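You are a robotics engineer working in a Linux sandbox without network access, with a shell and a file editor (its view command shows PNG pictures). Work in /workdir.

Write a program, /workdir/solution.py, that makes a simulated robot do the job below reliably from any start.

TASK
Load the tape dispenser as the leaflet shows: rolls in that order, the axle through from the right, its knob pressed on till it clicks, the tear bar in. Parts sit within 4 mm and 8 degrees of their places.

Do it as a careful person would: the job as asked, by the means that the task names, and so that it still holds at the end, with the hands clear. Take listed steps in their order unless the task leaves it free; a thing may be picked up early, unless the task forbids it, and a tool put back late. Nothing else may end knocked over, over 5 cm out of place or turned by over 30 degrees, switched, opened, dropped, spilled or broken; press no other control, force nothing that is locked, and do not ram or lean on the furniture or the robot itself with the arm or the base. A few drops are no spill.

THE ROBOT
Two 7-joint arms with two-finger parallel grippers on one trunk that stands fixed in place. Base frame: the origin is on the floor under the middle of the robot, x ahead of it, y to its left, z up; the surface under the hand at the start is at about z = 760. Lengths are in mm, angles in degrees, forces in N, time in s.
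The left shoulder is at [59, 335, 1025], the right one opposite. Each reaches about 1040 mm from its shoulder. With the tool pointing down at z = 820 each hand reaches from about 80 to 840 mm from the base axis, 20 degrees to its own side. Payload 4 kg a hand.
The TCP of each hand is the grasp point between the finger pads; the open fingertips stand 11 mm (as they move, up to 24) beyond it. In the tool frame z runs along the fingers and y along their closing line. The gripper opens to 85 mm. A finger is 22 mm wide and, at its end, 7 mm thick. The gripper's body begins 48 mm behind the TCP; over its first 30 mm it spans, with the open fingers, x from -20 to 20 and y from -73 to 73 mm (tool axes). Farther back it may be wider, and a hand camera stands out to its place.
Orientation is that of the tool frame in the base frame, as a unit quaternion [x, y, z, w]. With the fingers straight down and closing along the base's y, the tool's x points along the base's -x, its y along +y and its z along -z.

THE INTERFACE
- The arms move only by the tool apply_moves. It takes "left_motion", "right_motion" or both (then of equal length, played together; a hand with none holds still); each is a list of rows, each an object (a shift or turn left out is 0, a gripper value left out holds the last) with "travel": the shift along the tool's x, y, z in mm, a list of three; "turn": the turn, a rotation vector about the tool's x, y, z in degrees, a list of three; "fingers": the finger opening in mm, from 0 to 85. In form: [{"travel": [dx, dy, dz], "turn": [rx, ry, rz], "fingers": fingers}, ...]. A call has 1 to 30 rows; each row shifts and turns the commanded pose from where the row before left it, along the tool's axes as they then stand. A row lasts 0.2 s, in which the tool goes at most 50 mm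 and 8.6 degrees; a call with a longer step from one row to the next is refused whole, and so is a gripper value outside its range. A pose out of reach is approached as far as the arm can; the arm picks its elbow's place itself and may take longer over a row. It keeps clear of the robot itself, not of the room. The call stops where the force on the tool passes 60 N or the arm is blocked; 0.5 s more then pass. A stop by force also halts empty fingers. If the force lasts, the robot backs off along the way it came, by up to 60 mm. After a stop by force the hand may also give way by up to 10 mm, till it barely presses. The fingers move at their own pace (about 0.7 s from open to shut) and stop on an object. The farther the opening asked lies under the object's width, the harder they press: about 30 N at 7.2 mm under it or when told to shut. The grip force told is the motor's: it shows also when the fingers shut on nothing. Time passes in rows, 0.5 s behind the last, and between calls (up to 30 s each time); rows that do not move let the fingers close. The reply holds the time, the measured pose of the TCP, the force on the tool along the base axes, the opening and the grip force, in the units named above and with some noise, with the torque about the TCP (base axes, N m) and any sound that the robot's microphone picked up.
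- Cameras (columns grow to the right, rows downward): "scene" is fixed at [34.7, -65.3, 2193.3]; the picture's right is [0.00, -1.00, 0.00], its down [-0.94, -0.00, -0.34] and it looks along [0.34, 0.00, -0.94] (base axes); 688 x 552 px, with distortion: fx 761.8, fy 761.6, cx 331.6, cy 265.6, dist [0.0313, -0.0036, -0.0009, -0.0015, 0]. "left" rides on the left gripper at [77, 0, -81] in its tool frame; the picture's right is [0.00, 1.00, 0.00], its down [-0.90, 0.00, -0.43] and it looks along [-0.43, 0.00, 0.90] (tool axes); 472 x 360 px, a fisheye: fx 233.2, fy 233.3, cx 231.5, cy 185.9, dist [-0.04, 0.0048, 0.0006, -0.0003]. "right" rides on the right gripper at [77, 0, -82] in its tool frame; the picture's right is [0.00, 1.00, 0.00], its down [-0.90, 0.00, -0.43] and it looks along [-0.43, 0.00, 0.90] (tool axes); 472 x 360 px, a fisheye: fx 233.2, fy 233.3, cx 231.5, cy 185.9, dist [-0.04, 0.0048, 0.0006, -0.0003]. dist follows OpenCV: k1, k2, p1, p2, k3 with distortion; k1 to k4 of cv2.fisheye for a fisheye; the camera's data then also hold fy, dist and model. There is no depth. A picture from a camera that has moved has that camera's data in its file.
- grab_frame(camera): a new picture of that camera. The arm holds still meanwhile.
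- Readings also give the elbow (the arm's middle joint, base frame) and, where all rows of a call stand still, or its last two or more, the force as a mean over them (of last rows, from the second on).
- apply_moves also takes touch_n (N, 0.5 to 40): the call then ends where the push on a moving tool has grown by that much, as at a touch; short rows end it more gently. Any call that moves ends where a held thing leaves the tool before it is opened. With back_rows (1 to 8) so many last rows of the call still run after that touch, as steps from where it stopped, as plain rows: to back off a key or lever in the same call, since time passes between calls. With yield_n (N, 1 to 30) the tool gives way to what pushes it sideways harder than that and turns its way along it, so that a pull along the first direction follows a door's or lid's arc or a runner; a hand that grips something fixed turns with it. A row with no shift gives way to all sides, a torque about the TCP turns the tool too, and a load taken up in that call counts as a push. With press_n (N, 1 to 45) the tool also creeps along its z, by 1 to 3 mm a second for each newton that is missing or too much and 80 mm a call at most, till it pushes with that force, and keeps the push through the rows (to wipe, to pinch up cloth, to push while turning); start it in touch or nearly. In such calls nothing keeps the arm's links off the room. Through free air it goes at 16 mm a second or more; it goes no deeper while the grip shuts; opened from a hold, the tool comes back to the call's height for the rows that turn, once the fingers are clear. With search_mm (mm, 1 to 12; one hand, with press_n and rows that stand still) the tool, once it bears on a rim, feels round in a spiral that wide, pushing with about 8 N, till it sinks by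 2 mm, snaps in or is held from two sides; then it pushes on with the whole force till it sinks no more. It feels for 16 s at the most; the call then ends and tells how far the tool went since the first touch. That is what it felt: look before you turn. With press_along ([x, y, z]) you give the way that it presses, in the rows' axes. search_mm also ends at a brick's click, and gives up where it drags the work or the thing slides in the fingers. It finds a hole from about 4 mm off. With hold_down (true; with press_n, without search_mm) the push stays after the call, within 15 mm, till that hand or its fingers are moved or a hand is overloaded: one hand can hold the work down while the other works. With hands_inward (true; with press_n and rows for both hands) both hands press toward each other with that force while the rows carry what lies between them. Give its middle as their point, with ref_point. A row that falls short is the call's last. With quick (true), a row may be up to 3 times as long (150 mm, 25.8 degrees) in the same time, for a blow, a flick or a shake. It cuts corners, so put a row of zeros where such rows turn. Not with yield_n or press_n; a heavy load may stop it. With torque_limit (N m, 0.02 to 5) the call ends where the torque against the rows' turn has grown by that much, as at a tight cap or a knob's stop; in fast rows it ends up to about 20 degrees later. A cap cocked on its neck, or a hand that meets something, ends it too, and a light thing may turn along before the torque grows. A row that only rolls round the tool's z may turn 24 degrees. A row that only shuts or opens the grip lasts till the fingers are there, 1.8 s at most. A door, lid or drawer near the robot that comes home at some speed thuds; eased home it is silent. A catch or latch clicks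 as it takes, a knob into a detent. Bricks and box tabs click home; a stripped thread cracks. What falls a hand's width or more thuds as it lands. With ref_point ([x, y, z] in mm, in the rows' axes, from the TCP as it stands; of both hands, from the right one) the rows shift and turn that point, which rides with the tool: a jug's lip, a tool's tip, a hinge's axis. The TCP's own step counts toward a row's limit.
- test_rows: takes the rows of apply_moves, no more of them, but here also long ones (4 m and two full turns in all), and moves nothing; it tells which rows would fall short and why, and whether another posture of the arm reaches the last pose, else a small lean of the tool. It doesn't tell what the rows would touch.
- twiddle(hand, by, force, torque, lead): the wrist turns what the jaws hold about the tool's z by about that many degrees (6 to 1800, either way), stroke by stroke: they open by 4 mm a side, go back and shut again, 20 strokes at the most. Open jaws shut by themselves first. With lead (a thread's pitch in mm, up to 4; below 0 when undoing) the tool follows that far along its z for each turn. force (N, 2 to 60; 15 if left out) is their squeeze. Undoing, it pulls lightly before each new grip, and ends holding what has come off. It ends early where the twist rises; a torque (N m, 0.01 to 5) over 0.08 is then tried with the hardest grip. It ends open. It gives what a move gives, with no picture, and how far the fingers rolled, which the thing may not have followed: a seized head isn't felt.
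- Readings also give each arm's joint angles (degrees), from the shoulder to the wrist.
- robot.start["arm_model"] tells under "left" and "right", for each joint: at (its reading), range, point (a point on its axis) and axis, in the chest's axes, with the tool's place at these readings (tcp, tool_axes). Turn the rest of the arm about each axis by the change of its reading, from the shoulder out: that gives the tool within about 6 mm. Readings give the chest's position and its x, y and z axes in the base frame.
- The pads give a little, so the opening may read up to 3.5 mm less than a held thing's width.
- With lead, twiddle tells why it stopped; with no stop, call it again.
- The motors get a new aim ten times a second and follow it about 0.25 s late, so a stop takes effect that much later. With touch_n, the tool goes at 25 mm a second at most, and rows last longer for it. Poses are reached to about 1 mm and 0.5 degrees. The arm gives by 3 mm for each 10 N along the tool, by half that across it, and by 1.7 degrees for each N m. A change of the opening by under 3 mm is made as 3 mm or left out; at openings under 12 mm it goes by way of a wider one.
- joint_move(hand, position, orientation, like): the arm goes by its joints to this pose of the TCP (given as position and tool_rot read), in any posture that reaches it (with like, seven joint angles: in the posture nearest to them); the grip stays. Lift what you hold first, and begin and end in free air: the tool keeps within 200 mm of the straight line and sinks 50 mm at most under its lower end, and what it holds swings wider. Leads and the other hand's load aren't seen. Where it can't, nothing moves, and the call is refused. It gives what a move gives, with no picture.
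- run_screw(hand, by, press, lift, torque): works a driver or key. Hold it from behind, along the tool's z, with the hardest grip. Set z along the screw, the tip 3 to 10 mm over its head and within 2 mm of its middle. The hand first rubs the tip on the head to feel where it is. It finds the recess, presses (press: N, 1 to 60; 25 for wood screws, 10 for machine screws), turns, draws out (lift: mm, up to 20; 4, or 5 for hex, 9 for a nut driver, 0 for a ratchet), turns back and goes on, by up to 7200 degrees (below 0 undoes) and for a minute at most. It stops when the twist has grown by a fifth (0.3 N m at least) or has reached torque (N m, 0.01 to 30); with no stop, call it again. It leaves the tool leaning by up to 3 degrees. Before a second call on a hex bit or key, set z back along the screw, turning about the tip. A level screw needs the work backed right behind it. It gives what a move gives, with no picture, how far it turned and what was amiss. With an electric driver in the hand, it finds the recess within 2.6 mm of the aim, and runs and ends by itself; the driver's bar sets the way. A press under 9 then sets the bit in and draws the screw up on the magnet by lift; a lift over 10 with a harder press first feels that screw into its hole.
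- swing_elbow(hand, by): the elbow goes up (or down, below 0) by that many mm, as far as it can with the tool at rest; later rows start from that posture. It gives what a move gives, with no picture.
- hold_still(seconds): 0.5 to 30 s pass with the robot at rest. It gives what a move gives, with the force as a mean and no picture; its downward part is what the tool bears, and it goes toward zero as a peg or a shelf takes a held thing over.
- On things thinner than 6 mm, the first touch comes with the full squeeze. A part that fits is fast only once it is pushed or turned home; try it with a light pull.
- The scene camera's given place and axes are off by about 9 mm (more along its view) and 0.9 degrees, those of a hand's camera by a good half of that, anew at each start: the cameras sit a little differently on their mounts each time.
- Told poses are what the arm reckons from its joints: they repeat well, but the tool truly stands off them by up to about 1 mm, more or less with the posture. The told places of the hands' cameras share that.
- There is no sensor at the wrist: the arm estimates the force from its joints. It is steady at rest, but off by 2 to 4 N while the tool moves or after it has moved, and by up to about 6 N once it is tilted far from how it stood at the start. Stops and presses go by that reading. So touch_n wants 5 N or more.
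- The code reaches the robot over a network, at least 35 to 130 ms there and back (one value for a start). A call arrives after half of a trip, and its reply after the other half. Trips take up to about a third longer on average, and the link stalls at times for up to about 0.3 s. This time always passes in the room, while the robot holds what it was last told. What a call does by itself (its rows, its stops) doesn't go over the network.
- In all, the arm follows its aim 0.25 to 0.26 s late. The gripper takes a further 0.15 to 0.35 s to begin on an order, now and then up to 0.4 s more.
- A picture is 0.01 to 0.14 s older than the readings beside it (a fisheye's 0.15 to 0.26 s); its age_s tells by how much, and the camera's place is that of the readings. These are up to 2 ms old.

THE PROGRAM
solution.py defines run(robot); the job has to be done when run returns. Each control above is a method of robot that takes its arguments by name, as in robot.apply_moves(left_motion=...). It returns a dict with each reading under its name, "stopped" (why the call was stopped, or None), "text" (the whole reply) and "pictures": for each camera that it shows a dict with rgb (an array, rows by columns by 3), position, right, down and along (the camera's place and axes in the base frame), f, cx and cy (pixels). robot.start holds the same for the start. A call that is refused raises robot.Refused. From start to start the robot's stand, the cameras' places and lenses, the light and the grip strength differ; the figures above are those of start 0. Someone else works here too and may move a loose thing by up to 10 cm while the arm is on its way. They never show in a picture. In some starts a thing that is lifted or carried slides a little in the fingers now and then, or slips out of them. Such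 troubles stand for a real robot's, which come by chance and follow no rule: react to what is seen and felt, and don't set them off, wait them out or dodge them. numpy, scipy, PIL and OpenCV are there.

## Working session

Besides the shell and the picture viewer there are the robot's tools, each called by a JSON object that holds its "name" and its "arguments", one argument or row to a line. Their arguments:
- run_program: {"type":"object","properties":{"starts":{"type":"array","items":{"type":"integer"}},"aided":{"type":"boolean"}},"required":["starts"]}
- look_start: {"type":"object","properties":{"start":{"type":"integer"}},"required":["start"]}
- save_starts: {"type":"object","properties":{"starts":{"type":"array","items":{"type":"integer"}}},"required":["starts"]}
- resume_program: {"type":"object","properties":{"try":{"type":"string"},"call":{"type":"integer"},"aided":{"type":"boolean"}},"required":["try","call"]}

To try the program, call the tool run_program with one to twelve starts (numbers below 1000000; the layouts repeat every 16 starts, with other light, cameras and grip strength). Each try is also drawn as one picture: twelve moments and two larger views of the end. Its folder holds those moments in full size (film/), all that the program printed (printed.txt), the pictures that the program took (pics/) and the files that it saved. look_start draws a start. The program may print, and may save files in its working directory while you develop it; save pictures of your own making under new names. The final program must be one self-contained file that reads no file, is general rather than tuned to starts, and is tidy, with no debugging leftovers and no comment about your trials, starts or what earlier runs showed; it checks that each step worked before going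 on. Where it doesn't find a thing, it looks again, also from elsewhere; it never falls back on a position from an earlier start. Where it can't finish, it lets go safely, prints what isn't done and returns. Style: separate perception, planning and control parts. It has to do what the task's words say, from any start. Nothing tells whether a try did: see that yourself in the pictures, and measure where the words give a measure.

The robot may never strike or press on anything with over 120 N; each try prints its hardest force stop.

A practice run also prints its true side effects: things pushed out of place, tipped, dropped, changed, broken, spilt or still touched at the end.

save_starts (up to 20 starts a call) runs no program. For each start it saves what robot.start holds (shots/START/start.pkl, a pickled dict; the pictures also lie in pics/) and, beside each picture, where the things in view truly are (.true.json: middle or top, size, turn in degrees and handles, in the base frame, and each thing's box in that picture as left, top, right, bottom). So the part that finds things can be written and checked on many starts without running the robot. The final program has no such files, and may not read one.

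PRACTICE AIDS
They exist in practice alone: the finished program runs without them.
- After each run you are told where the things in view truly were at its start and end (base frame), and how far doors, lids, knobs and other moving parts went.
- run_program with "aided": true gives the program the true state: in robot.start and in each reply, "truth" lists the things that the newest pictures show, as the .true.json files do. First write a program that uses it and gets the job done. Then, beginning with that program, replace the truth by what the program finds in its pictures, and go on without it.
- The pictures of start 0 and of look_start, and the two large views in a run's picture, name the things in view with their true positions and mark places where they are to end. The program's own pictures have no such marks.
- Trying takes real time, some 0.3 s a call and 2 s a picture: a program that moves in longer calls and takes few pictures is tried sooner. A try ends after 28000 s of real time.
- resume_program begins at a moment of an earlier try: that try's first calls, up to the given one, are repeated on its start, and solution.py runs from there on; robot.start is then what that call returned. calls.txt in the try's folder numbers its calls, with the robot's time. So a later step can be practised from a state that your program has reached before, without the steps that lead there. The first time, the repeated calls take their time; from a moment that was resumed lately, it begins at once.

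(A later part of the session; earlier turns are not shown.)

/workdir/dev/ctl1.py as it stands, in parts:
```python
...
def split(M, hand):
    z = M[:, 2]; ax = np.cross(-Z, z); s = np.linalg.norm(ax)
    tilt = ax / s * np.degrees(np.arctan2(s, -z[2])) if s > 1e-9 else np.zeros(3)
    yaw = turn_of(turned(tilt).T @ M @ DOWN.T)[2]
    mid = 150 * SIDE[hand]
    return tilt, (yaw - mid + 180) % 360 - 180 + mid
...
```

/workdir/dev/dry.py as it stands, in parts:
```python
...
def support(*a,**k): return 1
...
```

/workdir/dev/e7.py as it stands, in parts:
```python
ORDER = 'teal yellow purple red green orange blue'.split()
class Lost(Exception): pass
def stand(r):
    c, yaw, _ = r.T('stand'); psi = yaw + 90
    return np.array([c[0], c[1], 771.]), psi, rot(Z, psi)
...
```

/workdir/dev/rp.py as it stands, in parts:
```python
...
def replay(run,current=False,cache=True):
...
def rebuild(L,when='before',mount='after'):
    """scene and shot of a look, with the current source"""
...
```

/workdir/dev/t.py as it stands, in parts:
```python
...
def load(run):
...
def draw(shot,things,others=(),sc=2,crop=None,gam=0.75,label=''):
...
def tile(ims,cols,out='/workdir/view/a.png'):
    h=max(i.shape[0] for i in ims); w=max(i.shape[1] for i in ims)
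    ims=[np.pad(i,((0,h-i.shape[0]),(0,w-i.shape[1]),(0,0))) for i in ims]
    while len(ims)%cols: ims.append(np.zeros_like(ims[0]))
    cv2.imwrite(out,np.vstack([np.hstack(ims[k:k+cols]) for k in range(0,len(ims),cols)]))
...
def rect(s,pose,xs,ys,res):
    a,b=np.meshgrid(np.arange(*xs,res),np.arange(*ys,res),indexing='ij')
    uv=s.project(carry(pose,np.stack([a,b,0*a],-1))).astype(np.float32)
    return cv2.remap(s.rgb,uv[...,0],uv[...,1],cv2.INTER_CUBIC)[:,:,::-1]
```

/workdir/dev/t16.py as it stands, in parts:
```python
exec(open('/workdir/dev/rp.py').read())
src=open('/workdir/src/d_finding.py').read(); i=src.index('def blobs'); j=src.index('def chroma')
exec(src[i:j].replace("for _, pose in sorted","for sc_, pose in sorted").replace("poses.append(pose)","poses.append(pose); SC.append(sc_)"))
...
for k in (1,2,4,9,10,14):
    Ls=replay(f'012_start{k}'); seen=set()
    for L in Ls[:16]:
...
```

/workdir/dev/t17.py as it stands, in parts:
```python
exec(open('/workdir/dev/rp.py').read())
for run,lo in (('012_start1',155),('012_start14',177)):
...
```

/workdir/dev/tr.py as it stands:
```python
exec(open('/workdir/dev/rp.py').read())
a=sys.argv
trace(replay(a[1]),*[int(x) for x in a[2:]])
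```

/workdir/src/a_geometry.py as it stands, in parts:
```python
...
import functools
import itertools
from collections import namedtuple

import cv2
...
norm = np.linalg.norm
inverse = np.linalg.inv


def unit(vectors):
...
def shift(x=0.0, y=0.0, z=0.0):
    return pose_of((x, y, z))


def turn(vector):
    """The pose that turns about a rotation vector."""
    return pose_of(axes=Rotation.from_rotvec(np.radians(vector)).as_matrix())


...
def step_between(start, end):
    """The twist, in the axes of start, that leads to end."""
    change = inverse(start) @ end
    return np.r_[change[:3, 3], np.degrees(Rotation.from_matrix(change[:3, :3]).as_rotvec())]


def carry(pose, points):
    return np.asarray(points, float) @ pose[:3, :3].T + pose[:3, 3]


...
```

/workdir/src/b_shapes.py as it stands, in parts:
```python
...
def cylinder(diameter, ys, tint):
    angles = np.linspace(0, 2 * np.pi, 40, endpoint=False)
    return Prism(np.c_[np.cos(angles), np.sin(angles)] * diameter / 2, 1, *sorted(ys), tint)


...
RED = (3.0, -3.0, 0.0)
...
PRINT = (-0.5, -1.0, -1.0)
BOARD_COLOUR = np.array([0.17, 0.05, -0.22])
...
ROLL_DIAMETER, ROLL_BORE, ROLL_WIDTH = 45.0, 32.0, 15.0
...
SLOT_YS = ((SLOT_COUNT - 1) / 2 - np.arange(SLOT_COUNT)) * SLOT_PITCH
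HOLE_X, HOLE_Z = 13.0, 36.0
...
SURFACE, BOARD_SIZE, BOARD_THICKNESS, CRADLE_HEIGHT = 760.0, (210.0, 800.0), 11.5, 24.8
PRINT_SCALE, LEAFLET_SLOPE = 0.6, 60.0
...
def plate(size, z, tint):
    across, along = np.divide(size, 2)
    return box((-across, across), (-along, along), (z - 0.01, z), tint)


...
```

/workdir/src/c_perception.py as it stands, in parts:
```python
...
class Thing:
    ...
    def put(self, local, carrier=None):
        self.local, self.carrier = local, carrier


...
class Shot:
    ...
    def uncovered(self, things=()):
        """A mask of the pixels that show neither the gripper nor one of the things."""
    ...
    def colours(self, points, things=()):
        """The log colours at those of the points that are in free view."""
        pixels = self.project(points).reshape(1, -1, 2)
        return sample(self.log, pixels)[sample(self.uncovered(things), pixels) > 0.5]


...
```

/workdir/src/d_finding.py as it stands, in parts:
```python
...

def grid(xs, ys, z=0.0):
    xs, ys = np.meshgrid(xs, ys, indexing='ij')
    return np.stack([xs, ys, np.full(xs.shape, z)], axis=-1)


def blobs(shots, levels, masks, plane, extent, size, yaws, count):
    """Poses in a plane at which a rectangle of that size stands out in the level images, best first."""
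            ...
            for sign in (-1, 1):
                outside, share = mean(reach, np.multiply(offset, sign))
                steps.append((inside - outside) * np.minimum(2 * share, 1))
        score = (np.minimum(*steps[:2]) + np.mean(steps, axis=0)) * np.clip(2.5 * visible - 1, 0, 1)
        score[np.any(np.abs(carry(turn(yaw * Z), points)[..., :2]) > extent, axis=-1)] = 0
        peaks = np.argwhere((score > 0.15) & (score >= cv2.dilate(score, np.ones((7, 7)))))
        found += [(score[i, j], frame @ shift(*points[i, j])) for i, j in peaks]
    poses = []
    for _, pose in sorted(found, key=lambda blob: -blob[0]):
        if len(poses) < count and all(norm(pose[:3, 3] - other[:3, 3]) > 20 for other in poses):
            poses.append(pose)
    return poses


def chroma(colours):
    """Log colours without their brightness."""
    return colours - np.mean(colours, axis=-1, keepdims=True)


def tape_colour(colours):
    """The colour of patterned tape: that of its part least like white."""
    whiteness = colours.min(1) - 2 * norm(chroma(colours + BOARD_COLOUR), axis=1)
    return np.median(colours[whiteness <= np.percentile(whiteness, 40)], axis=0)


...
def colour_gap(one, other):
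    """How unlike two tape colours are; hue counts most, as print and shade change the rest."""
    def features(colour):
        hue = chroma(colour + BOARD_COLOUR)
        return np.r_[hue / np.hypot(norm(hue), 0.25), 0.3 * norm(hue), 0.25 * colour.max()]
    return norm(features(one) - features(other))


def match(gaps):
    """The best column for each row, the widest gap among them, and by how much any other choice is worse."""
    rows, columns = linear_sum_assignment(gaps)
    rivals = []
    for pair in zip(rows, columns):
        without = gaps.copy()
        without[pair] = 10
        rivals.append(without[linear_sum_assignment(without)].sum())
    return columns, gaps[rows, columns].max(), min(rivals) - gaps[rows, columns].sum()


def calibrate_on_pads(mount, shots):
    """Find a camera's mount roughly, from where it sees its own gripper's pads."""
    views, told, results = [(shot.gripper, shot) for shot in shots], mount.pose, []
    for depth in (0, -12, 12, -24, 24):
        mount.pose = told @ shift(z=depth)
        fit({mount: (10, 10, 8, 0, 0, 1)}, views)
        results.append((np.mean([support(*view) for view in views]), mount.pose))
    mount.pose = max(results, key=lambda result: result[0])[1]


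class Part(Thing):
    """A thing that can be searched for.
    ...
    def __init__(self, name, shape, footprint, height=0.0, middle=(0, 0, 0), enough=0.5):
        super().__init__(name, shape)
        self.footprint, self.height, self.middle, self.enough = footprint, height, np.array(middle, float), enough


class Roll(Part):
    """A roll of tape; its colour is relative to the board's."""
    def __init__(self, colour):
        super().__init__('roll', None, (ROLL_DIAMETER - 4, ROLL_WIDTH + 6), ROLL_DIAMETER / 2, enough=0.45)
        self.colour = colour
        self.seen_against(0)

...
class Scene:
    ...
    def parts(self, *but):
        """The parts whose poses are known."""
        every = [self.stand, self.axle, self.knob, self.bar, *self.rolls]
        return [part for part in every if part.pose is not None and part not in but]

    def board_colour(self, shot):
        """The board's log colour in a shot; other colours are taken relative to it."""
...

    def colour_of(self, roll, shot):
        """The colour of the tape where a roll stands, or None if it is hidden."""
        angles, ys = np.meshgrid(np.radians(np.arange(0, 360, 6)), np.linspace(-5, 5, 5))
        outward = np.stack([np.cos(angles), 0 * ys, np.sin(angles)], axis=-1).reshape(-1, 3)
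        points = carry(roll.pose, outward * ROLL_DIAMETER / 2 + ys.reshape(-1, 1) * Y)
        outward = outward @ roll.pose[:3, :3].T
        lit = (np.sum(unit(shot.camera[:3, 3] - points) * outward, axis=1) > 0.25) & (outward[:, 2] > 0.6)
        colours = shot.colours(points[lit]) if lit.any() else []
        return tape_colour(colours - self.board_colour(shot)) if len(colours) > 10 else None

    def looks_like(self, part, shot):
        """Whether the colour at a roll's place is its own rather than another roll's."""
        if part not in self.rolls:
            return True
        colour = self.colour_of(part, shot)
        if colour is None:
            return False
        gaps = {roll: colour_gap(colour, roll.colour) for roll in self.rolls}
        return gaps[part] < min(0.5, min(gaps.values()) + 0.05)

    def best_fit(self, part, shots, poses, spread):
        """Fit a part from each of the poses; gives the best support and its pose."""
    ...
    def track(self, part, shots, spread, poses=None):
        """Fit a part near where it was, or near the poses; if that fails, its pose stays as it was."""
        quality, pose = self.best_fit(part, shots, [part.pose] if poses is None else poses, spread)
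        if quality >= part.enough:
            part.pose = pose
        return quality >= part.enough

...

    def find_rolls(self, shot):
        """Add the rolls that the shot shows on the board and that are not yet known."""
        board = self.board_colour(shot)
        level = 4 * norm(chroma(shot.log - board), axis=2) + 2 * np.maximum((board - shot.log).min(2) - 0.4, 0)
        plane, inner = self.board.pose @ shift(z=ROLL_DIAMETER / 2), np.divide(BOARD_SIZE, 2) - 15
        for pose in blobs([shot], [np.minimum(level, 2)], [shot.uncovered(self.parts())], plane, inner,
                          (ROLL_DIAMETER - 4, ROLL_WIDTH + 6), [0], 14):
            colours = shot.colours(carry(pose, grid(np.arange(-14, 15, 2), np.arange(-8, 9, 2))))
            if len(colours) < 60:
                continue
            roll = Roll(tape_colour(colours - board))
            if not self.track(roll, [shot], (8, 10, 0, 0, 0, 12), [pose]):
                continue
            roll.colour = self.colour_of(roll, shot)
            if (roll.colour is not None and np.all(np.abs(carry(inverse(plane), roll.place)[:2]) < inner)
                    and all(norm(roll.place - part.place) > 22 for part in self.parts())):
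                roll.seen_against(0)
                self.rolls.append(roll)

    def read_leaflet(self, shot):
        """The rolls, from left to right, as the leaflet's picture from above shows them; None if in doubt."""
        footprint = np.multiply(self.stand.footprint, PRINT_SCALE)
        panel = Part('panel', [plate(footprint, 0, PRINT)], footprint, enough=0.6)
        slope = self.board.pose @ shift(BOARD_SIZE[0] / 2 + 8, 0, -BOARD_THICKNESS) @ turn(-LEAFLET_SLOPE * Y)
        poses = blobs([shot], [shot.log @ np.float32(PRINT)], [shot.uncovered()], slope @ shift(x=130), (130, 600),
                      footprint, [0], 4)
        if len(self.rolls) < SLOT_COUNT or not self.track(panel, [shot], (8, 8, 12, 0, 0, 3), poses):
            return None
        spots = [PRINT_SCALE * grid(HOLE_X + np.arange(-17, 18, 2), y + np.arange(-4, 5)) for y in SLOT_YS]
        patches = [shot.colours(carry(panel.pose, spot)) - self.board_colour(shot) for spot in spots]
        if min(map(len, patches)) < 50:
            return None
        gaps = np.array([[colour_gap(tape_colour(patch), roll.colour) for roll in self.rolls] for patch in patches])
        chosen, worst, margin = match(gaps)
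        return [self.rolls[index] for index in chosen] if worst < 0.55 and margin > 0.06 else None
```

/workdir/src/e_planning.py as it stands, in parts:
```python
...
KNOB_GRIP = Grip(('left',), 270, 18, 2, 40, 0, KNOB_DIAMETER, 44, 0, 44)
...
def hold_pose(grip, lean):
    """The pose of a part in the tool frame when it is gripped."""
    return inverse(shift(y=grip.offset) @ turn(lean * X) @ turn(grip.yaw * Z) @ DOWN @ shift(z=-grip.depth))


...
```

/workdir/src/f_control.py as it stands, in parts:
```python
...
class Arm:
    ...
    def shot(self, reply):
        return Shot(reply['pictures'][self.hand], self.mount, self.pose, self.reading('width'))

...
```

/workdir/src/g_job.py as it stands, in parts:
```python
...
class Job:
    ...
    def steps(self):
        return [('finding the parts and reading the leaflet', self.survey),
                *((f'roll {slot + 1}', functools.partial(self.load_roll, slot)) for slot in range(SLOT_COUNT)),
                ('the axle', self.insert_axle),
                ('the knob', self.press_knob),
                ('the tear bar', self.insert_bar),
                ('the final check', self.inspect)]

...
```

View /workdir/view/a.png

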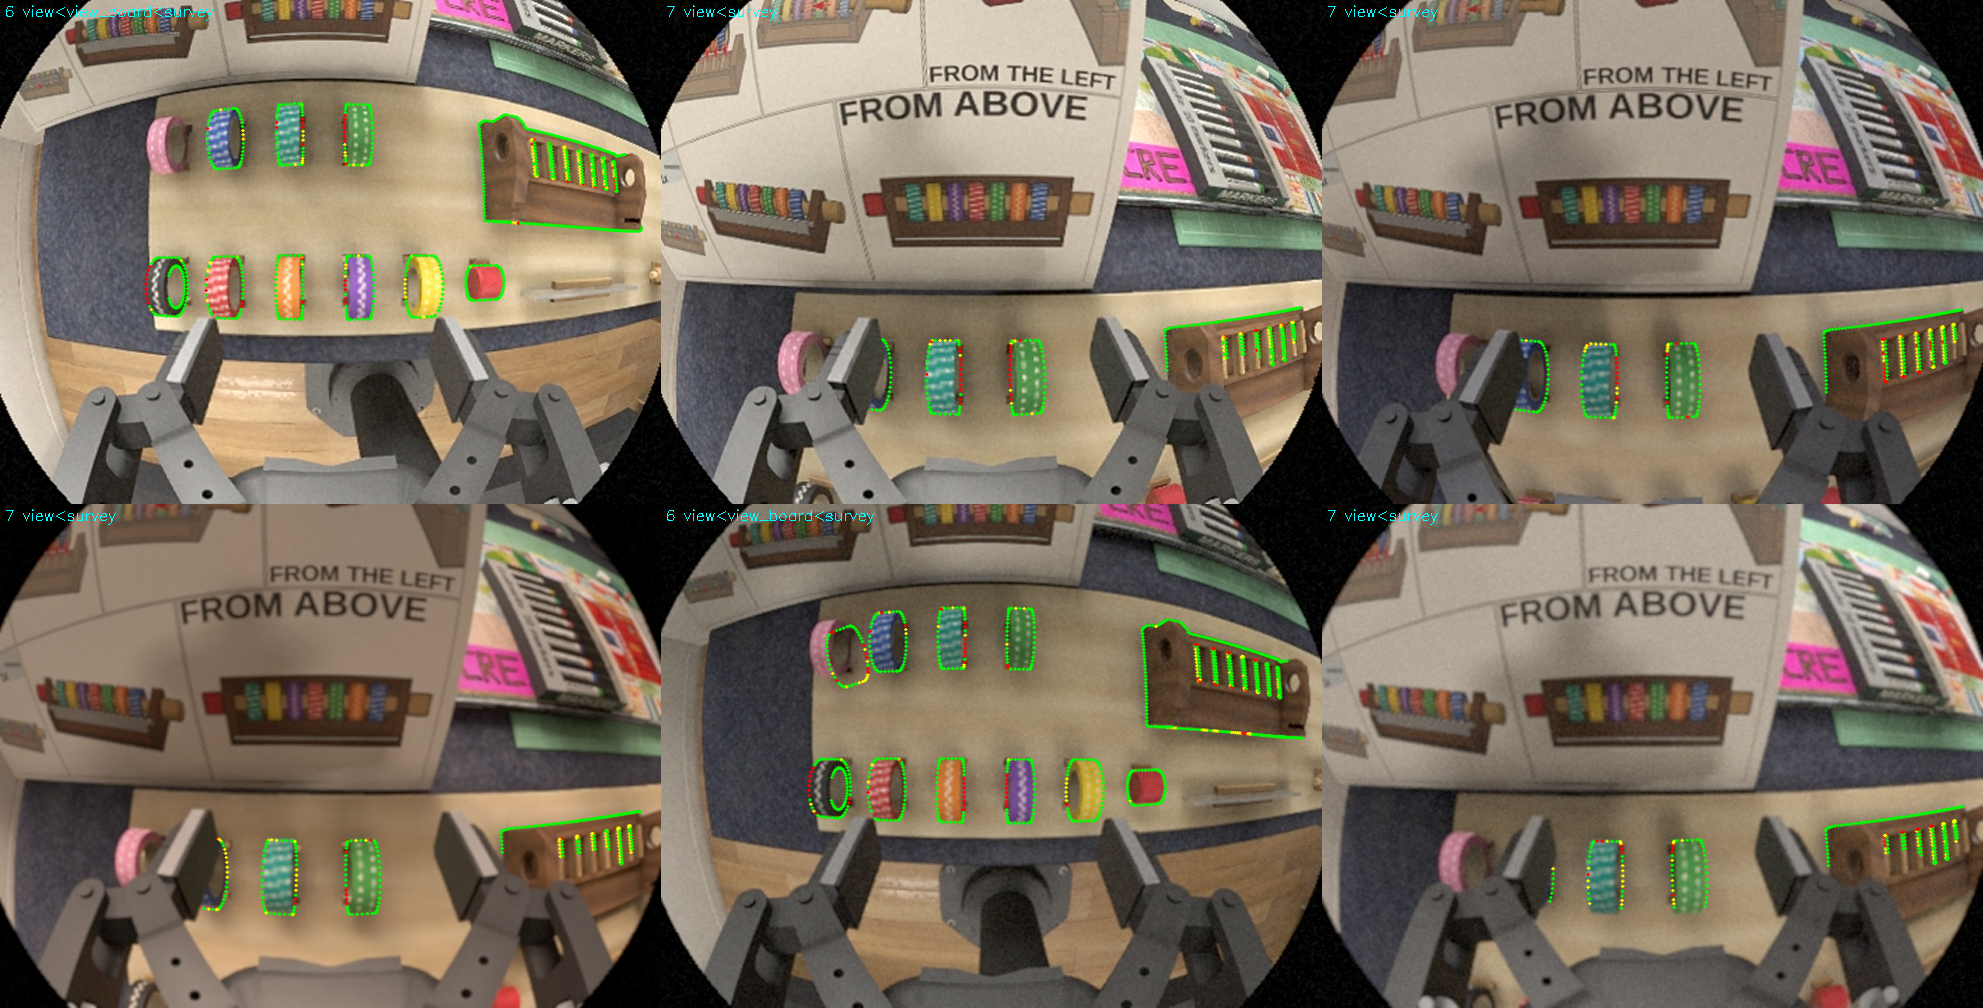

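```bash
cd /workdir && python3 - <<'E'
s=open('src/d_finding.py').read()
i=s.index('    def find_rolls(self, shot):')
s=s[:i]+'''    def find_rolls(self, shot):
        """Add the rolls that the shot shows on the board and that are not yet known."""
        board = self.board_colour(shot)
        level = 4 * norm(chroma(shot.log - board), axis=2) + 2 * np.maximum((board - shot.log).min(2) - 0.4, 0)
        plane, inner = self.board.pose @ shift(z=ROLL_DIAMETER / 2), np.divide(BOARD_SIZE, 2) - 15
        for pose in blobs([shot], [np.minimum(level, 2)], [shot.uncovered(self.parts())], plane, inner,
                          ROLL_FOOTPRINT, [0], 14):
            rolls = [self.roll_near(pose @ shift(y=y), shot) for y in (0, -12, 12)]
            quality, roll = max(rolls, key=first)
            if (roll and quality >= roll.enough and np.all(np.abs(carry(inverse(plane), roll.place)[:2]) < inner)
                    and all(norm(roll.place - part.place) > 22 for part in self.parts())):
                self.rolls.append(roll)

    def roll_near(self, pose, shot):
        """Fit a roll of whatever colour is there; gives its support and the roll."""
        for spread in ((8, 8, 0, 0, 0, 12), (3, 3, 0, 0, 0, 5)):
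            colour = None if pose is None else self.colour_at(pose, shot)
            if colour is None:
                return 0.0, None
            roll = Roll(colour)
            quality, pose = self.best_fit(roll, [shot], [pose], spread)
            roll.put(pose)
        return quality, roll

    def read_leaflet(self, shot):
        """The rolls, from left to right, as the leaflet's picture from above shows them; None if in doubt."""
        footprint = np.multiply(self.stand.footprint, PRINT_SCALE)
        panel = Part('panel', [plate(footprint, 0, PRINT)], footprint, enough=0.6)
        slope = self.board.pose @ shift(BOARD_SIZE[0] / 2 + 8, 0, -BOARD_THICKNESS) @ turn(-LEAFLET_SLOPE * Y)
        spots = [PRINT_SCALE * grid(HOLE_X + np.arange(-17, 18, 2), y + np.arange(-4, 5)) for y in SLOT_YS]
        board, readings = self.board_colour(shot), []
        for pose in blobs([shot], [shot.log @ np.float32(PRINT)], [shot.uncovered()], slope @ shift(x=130), (130, 600),
                          footprint, [0], 4):
            if not self.track(panel, [shot], (8, 8, 12, 0, 4, 3), [pose]):
                continue
            patches = [shot.colours(carry(panel.pose, spot)) - board for spot in spots]
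            if min(map(len, patches)) >= 50:
                readings.append(match(np.array([[colour_gap(tape_colour(patch), roll.colour) for roll in self.rolls]
                                                for patch in patches])))
                DBG.append((support(panel,shot),panel.place,readings[-1]))
        worst, margin, chosen = min(readings, key=first, default=(np.inf, 0, None))
        return [self.rolls[index] for index in chosen] if worst < 0.55 and margin > 0.06 else None
'''
s=s.replace('''    """The best column for each row, the widest gap among them, and by how much any other choice is worse."""''','''    """Choose a column for each row. Gives the widest gap, by how much any other choice is worse, and the columns."""''')
s=s.replace("    return columns, gaps[rows, columns].max(), min(rivals) - gaps[rows, columns].sum()","    return gaps[rows, columns].max(), min(rivals) - gaps[rows, columns].sum(), columns")
s=s.replace('''    def colour_of(self, roll, shot):
        """The colour of the tape where a roll stands, or None if it is hidden."""''','''    def colour_at(self, pose, shot):
        """The colour of the tape of a roll at that pose, or None if it is hidden."""''')
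s=s.replace("carry(roll.pose, outward * ROLL","carry(pose, outward * ROLL").replace("outward @ roll.pose[:3, :3].T","outward @ pose[:3, :3].T")
s=s.replace('''        """Whether the colour at a roll's place is its own rather than another roll's."""
        if part not in self.rolls:
            return True
        colour = self.colour_of(part, shot)''','''        """Whether the colour of a roll on the board is its own rather than another roll's."""
        if part not in self.rolls or part.carrier:
            return True
        colour = self.colour_at(part.pose, shot)''')
s=s.replace("key=lambda result: result[0]","key=first")
s=s.replace("super().__init__('roll', None, (ROLL_DIAMETER - 4, ROLL_WIDTH + 6), ROLL","super().__init__('roll', None, ROLL_FOOTPRINT, ROLL")
s=s.replace('''def grid(xs''','''ROLL_FOOTPRINT = (ROLL_DIAMETER - 4, ROLL_WIDTH + 6)


def grid(xs''',1)
s=s.replace("sorted(found, key=lambda blob: -blob[0])","sorted(found, key=first, reverse=True)")
open('src/d_finding.py','w').write(s)
s=open('src/a_geometry.py').read()
s=s.replace("import itertools\n","import itertools\nimport operator\n").replace("inverse = np.linalg.inv\n","inverse = np.linalg.inv\nfirst = operator.itemgetter(0)\n")
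open('src/a_geometry.py','w').write(s)
E
cat > dev/t18.py <<'E'
exec(open('/workdir/dev/rp.py').read())
NAMES={(-62,178):'yellow',(-62,226):'purple',(-62,274):'orange',(-62,322):'red',(-62,370):'black',(48,226):'green',(48,274):'teal',(48,322):'blue',(48,370):'pink'}
def nm(sc,r):
    p=carry(inverse(sc.board.pose),r.place)[:2]; k=min(NAMES,key=lambda k:norm(p-k)); return NAMES[k] if norm(p-k)<9 else f'?{p.round()}'
for k in (1,2,4,9,10,14):
    Ls=replay(f'012_start{k}')
    sc,s,by=rebuild(Ls[6]); t=time.process_time(); sc.find_rolls(s); print(k,round(time.process_time()-t,1),[(nm(sc,r),round(support(r,s,sc.parts()),2)) for r in sc.rolls])
    for L in Ls[7:16]:
        if L['stack']=='view<survey':
            DBG=[]; _,s,_=rebuild(L); o=sc.read_leaflet(s); print('  ',L['i'],o and [nm(sc,r) for r in o])
            for q,p,(w,m,c) in DBG: print('      ',round(q,2),carry(inverse(sc.board.pose),p).round(),round(w,2),round(m,2),[nm(sc,sc.rolls[i])[:3] for i in c])
E
python3 dev/t18.py
```

```text
1 7.1 [('purple', np.float64(0.73)), ('yellow', np.float64(0.74)), ('red', np.float64(0.77)), ('orange', np.float64(0.76)), ('teal', np.float64(0.65)), ('green', np.float64(0.68)), ('blue', np.float64(0.78)), ('black', np.float64(0.86)), ('pink', np.float64(0.6))]
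   7 ['teal', 'yellow', 'purple', 'red', 'green', 'orange', 'blue']
       0.85 [144. 254.  43.] 0.36 0.23 ['tea', 'yel', 'pur', 'red', 'gre', 'ora', 'blu']
       0.64 [144. 412.  52.] 0.52 0.04 ['tea', 'yel', 'pur', 'red', 'gre', 'ora', 'blu']
2 5.7 [('blue', np.float64(0.75)), ('purple', np.float64(0.78)), ('yellow', np.float64(0.7)), ('teal', np.float64(0.64)), ('red', np.float64(0.84)), ('green', np.float64(0.71)), ('orange', np.float64(0.76)), ('pink', np.float64(0.52)), ('black', np.float64(0.84))]
   7 ['teal', 'yellow', 'purple', 'red', 'green', 'orange', 'blue']
       0.82 [145. 254.  43.] 0.45 0.28 ['tea', 'yel', 'pur', 'red', 'gre', 'ora', 'blu']
   11 ['teal', 'yellow', 'purple', 'red', 'green', 'orange', 'blue']
       0.85 [144. 258.  44.] 0.42 0.21 ['tea', 'yel', 'pur', 'red', 'gre', 'ora', 'blu']
   13 None
       0.62 [ 204. -174.   98.] 1.61 0.0 ['red', 'ora', 'pin', 'pur', 'gre', 'bla', 'yel']
4 5.6 [('yellow', np.float64(0.76)), ('purple', np.float64(0.76)), ('green', np.float64(0.85)), ('teal', np.float64(0.66)), ('blue', np.float64(0.78)), ('red', np.float64(0.78)), ('orange', np.float64(0.74)), ('black', np.float64(0.85))]
   7 ['teal', 'yellow', 'purple', 'red', 'green', 'orange', 'blue']
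       0.84 [142. 259.  44.] 0.4 0.39 ['tea', 'yel', 'pur', 'red', 'gre', 'ora', 'blu']
       0.62 [139. 416.  53.] 0.63 0.03 ['tea', 'yel', 'pur', 'red', 'gre', 'ora', 'blu']
   11 None
       0.84 [141. 261.  45.] 0.62 0.15 ['tea', 'yel', 'pur', 'red', 'gre', 'ora', 'blu']
   13 None
9 5.8 [('yellow', np.float64(0.78)), ('purple', np.float64(0.74)), ('?[-57. 113.]', np.float64(0.52)), ('orange', np.float64(0.75)), ('red', np.float64(0.77)), ('blue', np.float64(0.82)), ('teal', np.float64(0.61)), ('green', np.float64(0.75)), ('black', np.float64(0.83)), ('pink', np.float64(0.5)), ('?[ 77. 316.]', np.float64(0.51))]
   7 ['teal', 'yellow', 'purple', 'red', 'green', 'orange', 'blue']
       0.84 [143. 254.  44.] 0.35 0.2 ['tea', 'yel', 'pur', 'red', 'gre', 'ora', 'blu']
       0.62 [145. 413.  51.] 0.49 0.03 ['tea', 'yel', 'pur', 'red', 'gre', 'ora', 'blu']
   11 ['teal', 'yellow', 'purple', 'red', 'green', 'orange', 'blue']
       0.82 [143. 259.  43.] 0.43 0.14 ['tea', 'yel', 'pur', 'red', 'gre', 'ora', 'blu']
   14 ['teal', 'yellow', 'purple', 'red', 'green', 'orange', 'blue']
       0.84 [143. 252.  44.] 0.34 0.18 ['tea', 'yel', 'pur', 'red', 'gre', 'ora', 'blu']
10 5.6 [('yellow', np.float64(0.66)), ('purple', np.float64(0.75)), ('red', np.float64(0.79)), ('blue', np.float64(0.79)), ('teal', np.float64(0.64)), ('orange', np.float64(0.73)), ('green', np.float64(0.73)), ('pink', np.float64(0.53)), ('black', np.float64(0.83))]
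   7 ['teal', 'yellow', 'purple', 'red', 'green', 'orange', 'blue']
       0.84 [148. 255.  43.] 0.45 0.2 ['tea', 'yel', 'pur', 'red', 'gre', 'ora', 'blu']
       0.62 [148. 413.  51.] 0.51 0.16 ['tea', 'yel', 'pin', 'red', 'gre', 'ora', 'blu']
   11 ['teal', 'yellow', 'pink', 'red', 'green', 'orange', 'blue']
       0.83 [148. 259.  42.] 0.5 0.12 ['tea', 'yel', 'pin', 'red', 'gre', 'ora', 'blu']
   13 None
       0.62 [ 203. -174.   97.] 1.64 0.0 ['bla', 'pin', 'red', 'pur', 'yel', 'gre', 'ora']
14 6.2 [('yellow', np.float64(0.75)), ('purple', np.float64(0.76)), ('teal', np.float64(0.73)), ('blue', np.float64(0.71)), ('orange', np.float64(0.81)), ('green', np.float64(0.72)), ('red', np.float64(0.82)), ('pink', np.float64(0.51)), ('black', np.float64(0.82))]
   7 ['teal', 'yellow', 'purple', 'red', 'green', 'orange', 'blue']
       0.8 [147. 255.  43.] 0.38 0.25 ['tea', 'yel', 'pur', 'red', 'gre', 'ora', 'blu']
   11 ['teal', 'yellow', 'purple', 'red', 'green', 'orange', 'blue']
       0.83 [147. 260.  42.] 0.39 0.23 ['tea', 'yel', 'pur', 'red', 'gre', 'ora', 'blu']
```

```bash
cd /workdir && cat > dev/t19.py <<'E'
exec(open('/workdir/dev/rp.py').read())
NAMES={(-62,178):'yellow',(-62,226):'purple',(-62,274):'orange',(-62,322):'red',(-62,370):'black',(48,226):'green',(48,274):'teal',(48,322):'blue',(48,370):'pink'}
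ORDER='teal yellow purple red green orange blue'.split()
R={}; P={}; ims=[]
for k in (1,2,4,9,10,14):
    Ls=replay(f'012_start{k}')
    sc,s,by=rebuild(Ls[6]); B=sc.board.pose; row=[]
    for (x,y),n in NAMES.items():
        q,r=max([sc.roll_near(B@shift(x,y+d,22.5),s) for d in (0,4)],key=first); R[k,n]=r.colour
        if n in ('purple','pink','blue','red'): row.append(rect(s,r.pose@shift(z=18),(20,-20),(10,-10),-0.25))
    for L in Ls[7:16]:
        if L['stack']!='view<survey': continue
        _,s,_=rebuild(L); footprint = np.multiply(sc.stand.footprint, PRINT_SCALE); panel = Part('panel', [plate(footprint, 0, PRINT)], footprint, enough=0.75)
        if not sc.track(panel,[s],(8,8,12,0,4,3),[B@shift(145,256,43)@turn(-60*Y)]): continue
        spots = [PRINT_SCALE * grid(HOLE_X + np.arange(-17, 18, 2), y + np.arange(-4, 5)) for y in SLOT_YS]
        paper=np.median(s.colours(carry(panel.pose,grid([-33,-30,30,33],np.arange(-50,50,2)))),axis=0)
        P[k,L['i']]=(paper,sc.board_colour(s),[s.colours(carry(panel.pose, spot)) for spot in spots])
        if len(row)<6: row.append(rect(s,panel.pose@shift(8),(20,-20),(70,-70),-0.25))
    ims.append(np.hstack(row))
tile(ims,1); pickle.dump((R,P),open('dev/col.pkl','wb'))
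for n in ('purple','pink','blue','red'):
    print(n,[np.round(R[k,n]+BOARD_COLOUR,2).tolist() for k in (1,2,4,9,10,14)])
for key,(paper,board,pat) in P.items():
    print(key,'paper-board',(paper-board-BOARD_COLOUR).round(2),'paper',(np.exp(paper)-10).round(),[np.round(tape_colour(pat[i]-paper-BOARD_COLOUR)+BOARD_COLOUR,2).tolist() for i in (2,6,3)])
E
python3 dev/t19.py
```

```text
purple [[-0.24, -0.69, 0.05], [-0.2, -0.65, 0.1], [-0.32, -0.74, 0.01], [-0.27, -0.7, 0.04], [-0.19, -0.66, 0.1], [-0.27, -0.68, 0.03]]
pink [[0.23, -0.19, -0.1], [0.23, -0.17, -0.05], [-0.37, -0.54, -0.72], [0.18, -0.24, -0.14], [0.15, -0.28, -0.16], [0.18, -0.25, -0.14]]
blue [[-0.77, -0.51, -0.05], [-0.64, -0.4, 0.03], [-0.84, -0.53, -0.05], [-0.81, -0.5, -0.02], [-0.76, -0.5, -0.04], [-0.71, -0.47, -0.06]]
red [[0.24, -0.67, -0.72], [0.28, -0.49, -0.52], [0.25, -0.62, -0.65], [0.25, -0.66, -0.69], [0.27, -0.55, -0.6], [0.29, -0.5, -0.56]]
(1, 7) paper-board [-0.41 -0.26  0.11] paper [152. 139. 118.] [[-0.73, -1.03, -0.44], [-0.88, -0.66, -0.19], [-0.17, -0.93, -0.92]]
(2, 7) paper-board [-0.66 -0.54 -0.16] paper [97. 76. 58.] [[-0.59, -0.85, -0.28], [-0.72, -0.51, -0.04], [-0.03, -0.69, -0.67]]
(2, 11) paper-board [-0.62 -0.45 -0.04] paper [107.  93.  79.] [[-0.63, -0.91, -0.42], [-1.04, -0.83, -0.4], [-0.17, -0.89, -0.9]]
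(4, 7) paper-board [-0.41 -0.24  0.15] paper [103.  91.  79.] [[-0.5, -0.8, -0.23], [-0.64, -0.44, 0.0], [0.08, -0.65, -0.67]]
(4, 11) paper-board [-0.25 -0.1   0.26] paper [137. 124. 108.] [[-0.65, -0.92, -0.47], [-1.12, -0.94, -0.51], [-0.2, -0.89, -0.91]]
(9, 7) paper-board [-0.4  -0.23  0.14] paper [109.  98.  83.] [[-0.54, -0.83, -0.25], [-0.72, -0.51, -0.07], [0.02, -0.7, -0.68]]
(9, 11) paper-board [-0.49 -0.31  0.13] paper [114. 105.  92.] [[-0.58, -0.83, -0.39], [-0.94, -0.77, -0.38], [-0.15, -0.76, -0.8]]
(9, 14) paper-board [-0.1   0.11  0.5 ] paper [144. 133. 116.] [[-0.78, -1.07, -0.56], [-0.92, -0.76, -0.37], [-0.29, -1.01, -1.01]]
(10, 7) paper-board [-0.87 -0.71 -0.34] paper [109.  99.  83.] [[-0.65, -0.94, -0.38], [-0.81, -0.61, -0.15], [-0.13, -0.83, -0.81]]
(10, 11) paper-board [-0.84 -0.72 -0.32] paper [106.  96.  83.] [[-0.64, -0.89, -0.46], [-1.0, -0.83, -0.45], [-0.23, -0.86, -0.9]]
(14, 7) paper-board [-0.46 -0.3   0.1 ] paper [114. 101.  86.] [[-0.64, -0.93, -0.4], [-0.64, -0.44, -0.0], [-0.08, -0.74, -0.75]]
(14, 11) paper-board [-0.34 -0.16  0.27] paper [139. 128. 111.] [[-0.66, -0.92, -0.48], [-1.04, -0.85, -0.44], [-0.22, -0.9, -0.92]]
```

View /workdir/view/a.png

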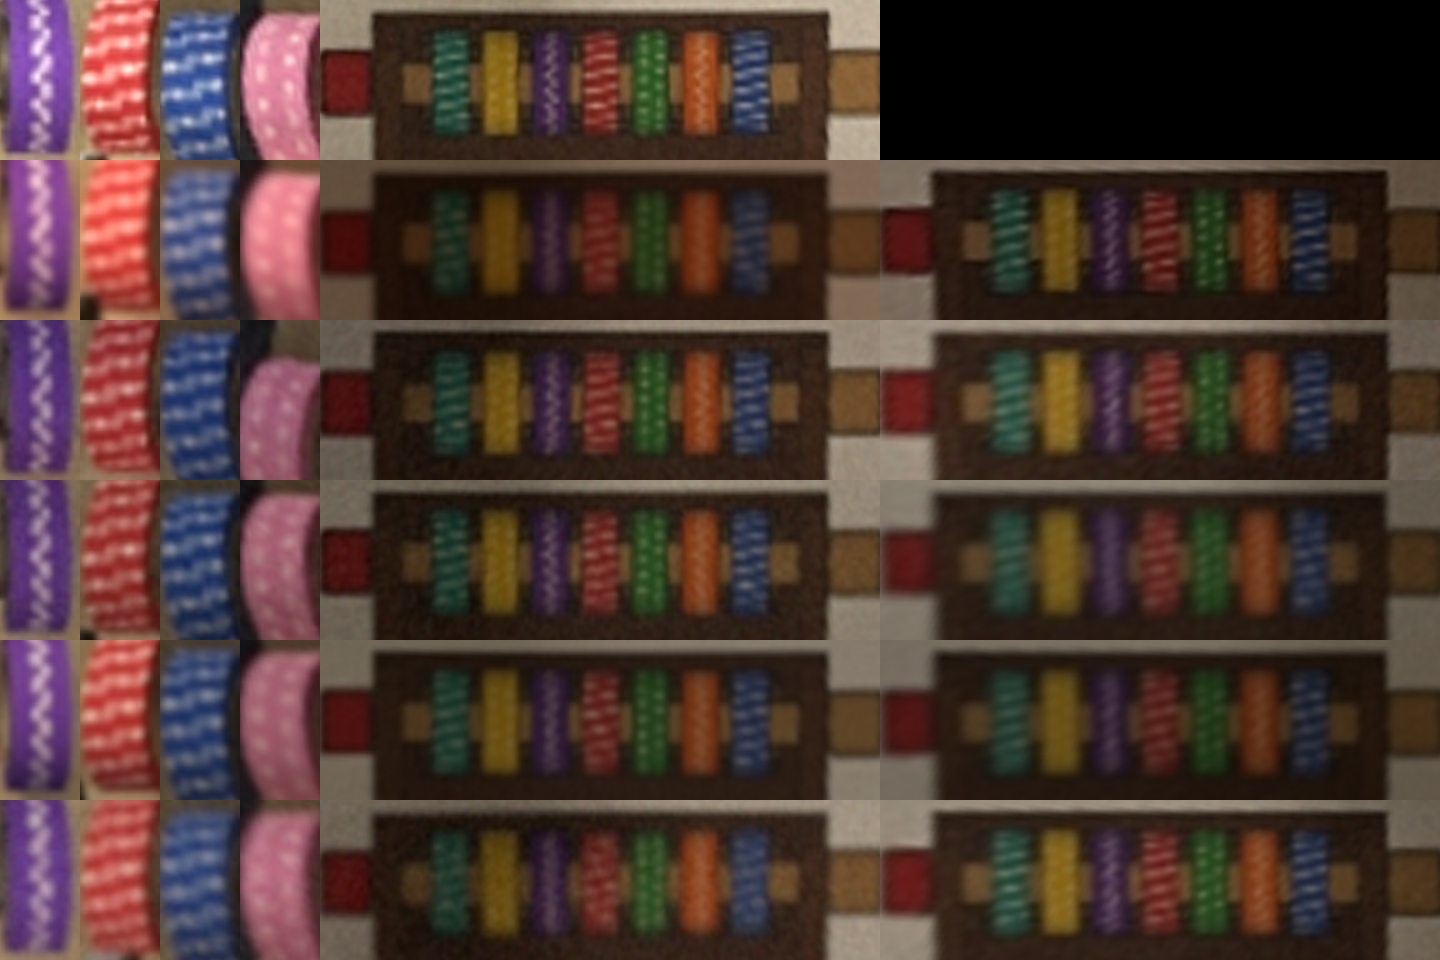

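```bash
cd /workdir && python3 dev/tr.py 012_start1 30 50 | cut -c1-420; cat > dev/t20.py <<'E'
exec(open('/workdir/dev/rp.py').read())
ims=[]
for k in (1,4,9,14):
    Ls=replay(f'012_start{k}')
    for L in Ls:
        if L['stack']=='press_knob' and len(ims)<6:
            sc,s,by=rebuild(L); kn=sc.knob; nom=hold_pose(KNOB_GRIP,0); out=[]
            kn.local=nom; out.append(round(support(kn,s,sc.parts()),2))
            for sp in ((0,5,0,0,0,0),(0,0,5,0,0,0),(0,5,5,0,0,0),(0,5,5,10,0,0)):
                q,p=sc.best_fit(kn,[s],[kn.pose],sp); out.append((round(q,2),step_between(kn.pose,p)[1:4].round(1).tolist()))
            print(k,L['i'],out, 'stand',round(support(sc.stand,s,sc.parts()),2))
            ims.append(draw(s,[kn,sc.stand,sc.axle],sc.parts(),sc=2.5,crop=(600,600)))
tile(ims,3)
E
python3 dev/t20.py
```

```text
30 #104 178s r grasp<fetch<insert_axle | axle 0.59 [1.1, 1.6, 0.4] | #106 8  r:d[-0.2, -0.3, -0.1] F[0, -1, 0]
31 #109 187s r hover<insert_axle | axle 0.58 [0.0, -0.1, -1.9, -0.1, -0.0, 0.1] | stand 0.79 [0.3, -1.0, -0.1]
32 #112 194s l sight_axle<insert_axle | axle 0.53 [-0.1] | #116 10  r:d[-0.2, -68.5, -0.3] F[0, -2, 0] | #117 10  r:d[-0.3, -2.6, -1.1] F[-1, -6, 2]
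33 #120 216s r insert_axle | stand 0.78 [-0.3, 1.2, -0.1] | axle 0.63 [2.0]
34 #123 221s l grasp<fetch<press_knob | knob 0.70 [-0.5, -0.5, 1.5] | #125 8  l:d[-0.2, -1.0, -0.5] F[1, 1, 1]
35 #128 229s l hover<press_knob | knob 0.53 [-3.4, -3.5] | stand 0.88 [0.2, 0.4, 0.5]
36 #131 234s r grasp<press_knob | stand 0.78 [-0.1, -0.8, -0.4] | axle 0.70 [0.5, 0.0, -3.8] | #133 8 stopped in row 6 (right hand): the force on the tool changed r:d[0.2, 0.1, 24.4] F[-1, -1, 2] | "the knob: the fingers missed the axle"
37 #137 243s l hover<press_knob | knob 0.54 [0.3, 0.7] | stand 0.83 [-0.0, 1.2, 0.3]
38 #140 248s r grasp<press_knob | stand 0.76 [0.0, -1.0, -0.3] | axle 0.70 [-0.1, -0.0, 0.3] | #142 8 stopped in row 6 (right hand): the force on the tool changed r:d[-0.3, 0.1, 24.1] F[-1, -1, 1] | "the knob: the fingers missed the axle"
39 #146 256s l hover<press_knob | knob 0.55 [-0.1, -0.1] | stand 0.83 [-0.1, 0.9, 0.4]
40 #149 262s r grasp<press_knob | stand 0.75 [-0.2, -1.0, -0.3] | axle 0.69 [0.0, -0.0, -0.1] | #151 8  r:d[0.2, -1.0, 0.4] F[0, -1, 1]
41 #154 268s l hover<press_knob | knob 0.53 [-0.9, -1.0] | stand 0.85 [0.3, 0.6, 0.3]
42 #156 270s l press_knob | #158 12  l:d[0.6, 3.6, -0.2] F[-1, 13, 4] r:d[-0.1, -3.4, 0.3] F[-1, -11, 2] | #159 20  l:d[0.3, -0.2, 0.3] F[-2, 20, 5] r:d[0.2, 0.2, -0.1] F[-2, -20, 2] | #160 26  l:d[1.8, -8.1, -1.9] F[0, 19, 4] r:d[-0.3, 5.3, -0.7] F[-1, -22, 1] | #161 32  l:d[0.3, -0.1, 0.0] F[-2, 31, 6] r:d[0.0, 0.1, 0.0] F[-4, -33, 2] | #162 38  l:d[0.6, 0.0, -0.1] F[-3, 35, 7] r:d[0.3, 0.2, 0.0] F[-6, -40, 3] | #1
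43 #168 292s l hover<press_knob | knob 0.49 [7.6, 4.2] | "the knob: the knob is not seen in the fingers"
44 #170 293s l hover<press_knob | knob 0.55 [10.2, 9.1] | stand 0.83 [-0.5, 3.1, -0.3]
45 #172 295s l hover<press_knob | knob 0.46 [1.8, 3.0] | "the knob: the knob is not seen in the fingers" | #174 6 stopped in row 7 (left hand): the force on the tool changed  l:d[0.6, 0.4, 4.0] F[0, 1, 2] | "Not done: the knob, the tear bar, the final check"
1 42 [np.float64(0.45), (np.float64(0.35), [-1.3, -0.0, 0.0]), (np.float64(0.44), [0.0, -0.4, 0.0]), (np.float64(0.65), [-3.7, -4.0, 0.0]), (np.float64(0.66), [-4.3, -4.5, 4.4])] stand 0.37
14 57 [np.float64(0.34), (np.float64(0.29), [-1.8, -0.0, 0.0]), (np.float64(0.48), [0.0, -1.4, 0.0]), (np.float64(0.73), [-5.2, -6.4, 0.0]), (np.float64(0.74), [-4.8, -6.0, -2.2])] stand 0.07
```

View /workdir/view/a.png

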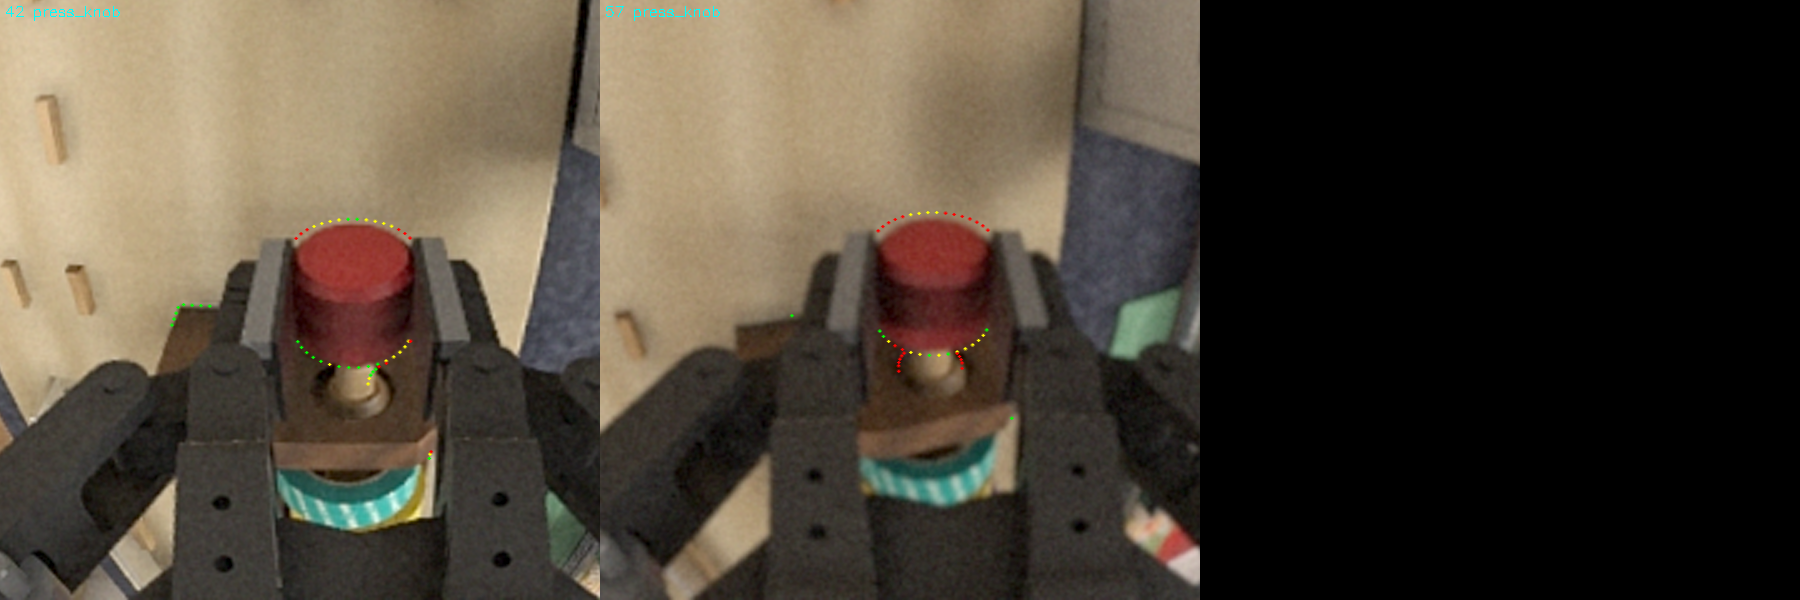

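```bash
cd /workdir && cat > dev/t20.py <<'E'
exec(open('/workdir/dev/rp.py').read())
V=[]
for k in (1,2,4,9,10,14):
    Ls=replay(f'012_start{k}'); n=0
    for L in Ls:
        sc,s,by=rebuild(L,'after')
        if L['stack']=='press_knob' or (L['stack']=='hover<press_knob' and n==0):
            n=1; sc.knob.local=hold_pose(KNOB_GRIP,0); V.append((k,L,sc,s,(0,4,0,0,0,0)))
        elif L['stack']=='grasp<fetch<press_knob' or L['i']==6: V.append((k,L,sc,s,(3,3,0,0,0,5)))
ims=[]
for k,L,sc,s,sp in V:
    kn=sc.knob; p0=kn.pose; out=[]
    for d,ln in ((28,22),(28,21),(28,20),(28,19),(27,21),(27,20),(26,22),(26,20)):
        kn.shape=[cylinder(d,(-ln/2,ln/2),RED)]
        q,p=sc.best_fit(kn,[s],[p0],sp); out.append(f'{q:.2f}/{step_between(p0,p)[1]:+.1f}')
    print(k,L['stack'][:12].ljust(12),*out)
    if L['i']!=6:
        kn.shape=[cylinder(28,(-10,10),RED)]; kn.pose=sc.best_fit(kn,[s],[p0],sp)[1]
        ims.append(draw(s,[kn],sc.parts(),sc=5,crop=(450,450)))
tile(ims,3)
E
python3 dev/t20.py; python3 -c "
import json;print([t for t in json.load(open('/workdir/shots/0/pics/000_scene.true.json')) if 'knob' in str(t)])" 2>&1 | cut -c1-400
```

```text
1 view<view_bo 0.81/+0.0 0.84/-0.1 0.82/-0.1 0.79/-0.3 0.84/-0.2 0.80/-0.3 0.81/-0.2 0.72/-0.6
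1 grasp<fetch< 0.69/-0.0 0.79/-0.2 0.81/-0.2 0.76/-0.6 0.83/-0.3 0.79/-0.4 0.75/-0.4 0.65/-0.6
1 hover<press_ 0.47/-1.3 0.55/-0.7 0.52/-0.4 0.43/-0.0 0.48/-0.6 0.42/-0.2 0.44/-0.7 0.35/+0.3
1 press_knob   0.35/-1.3 0.59/-0.6 0.63/-0.4 0.58/-0.2 0.63/-0.6 0.60/-0.3 0.48/-0.7 0.36/+0.2
2 view<view_bo 0.75/-0.0 0.79/+0.0 0.80/+0.0 0.77/-0.1 0.80/-0.1 0.78/-0.1 0.76/-0.2 0.70/-0.2
4 view<view_bo 0.76/-0.0 0.79/-0.1 0.79/-0.2 0.75/-0.4 0.79/-0.2 0.76/-0.3 0.76/-0.2 0.68/-0.7
9 view<view_bo 0.80/+0.0 0.82/-0.0 0.80/-0.1 0.76/-0.4 0.81/-0.1 0.77/-0.2 0.78/-0.1 0.69/-0.6
10 view<view_bo 0.79/-0.0 0.81/-0.1 0.79/-0.2 0.75/-0.5 0.79/-0.2 0.75/-0.4 0.76/-0.2 0.66/-0.9
14 view<view_bo 0.78/+0.0 0.80/-0.0 0.79/-0.1 0.75/-0.2 0.78/-0.1 0.74/-0.2 0.74/-0.1 0.64/-0.7
14 grasp<fetch< 0.67/-0.1 0.77/-0.4 0.78/-0.4 0.71/-0.9 0.75/-0.5 0.70/-0.7 0.65/-0.6 0.55/-1.3
14 hover<press_ 0.26/-1.9 0.37/-1.3 0.64/-0.4 0.72/-0.4 0.62/-0.7 0.68/-0.5 0.47/-0.9 0.47/-0.6
14 press_knob   0.29/-1.8 0.42/-1.2 0.66/-0.4 0.75/-0.2 0.67/-0.6 0.73/-0.3 0.45/-0.8 0.45/-0.3
[]
```

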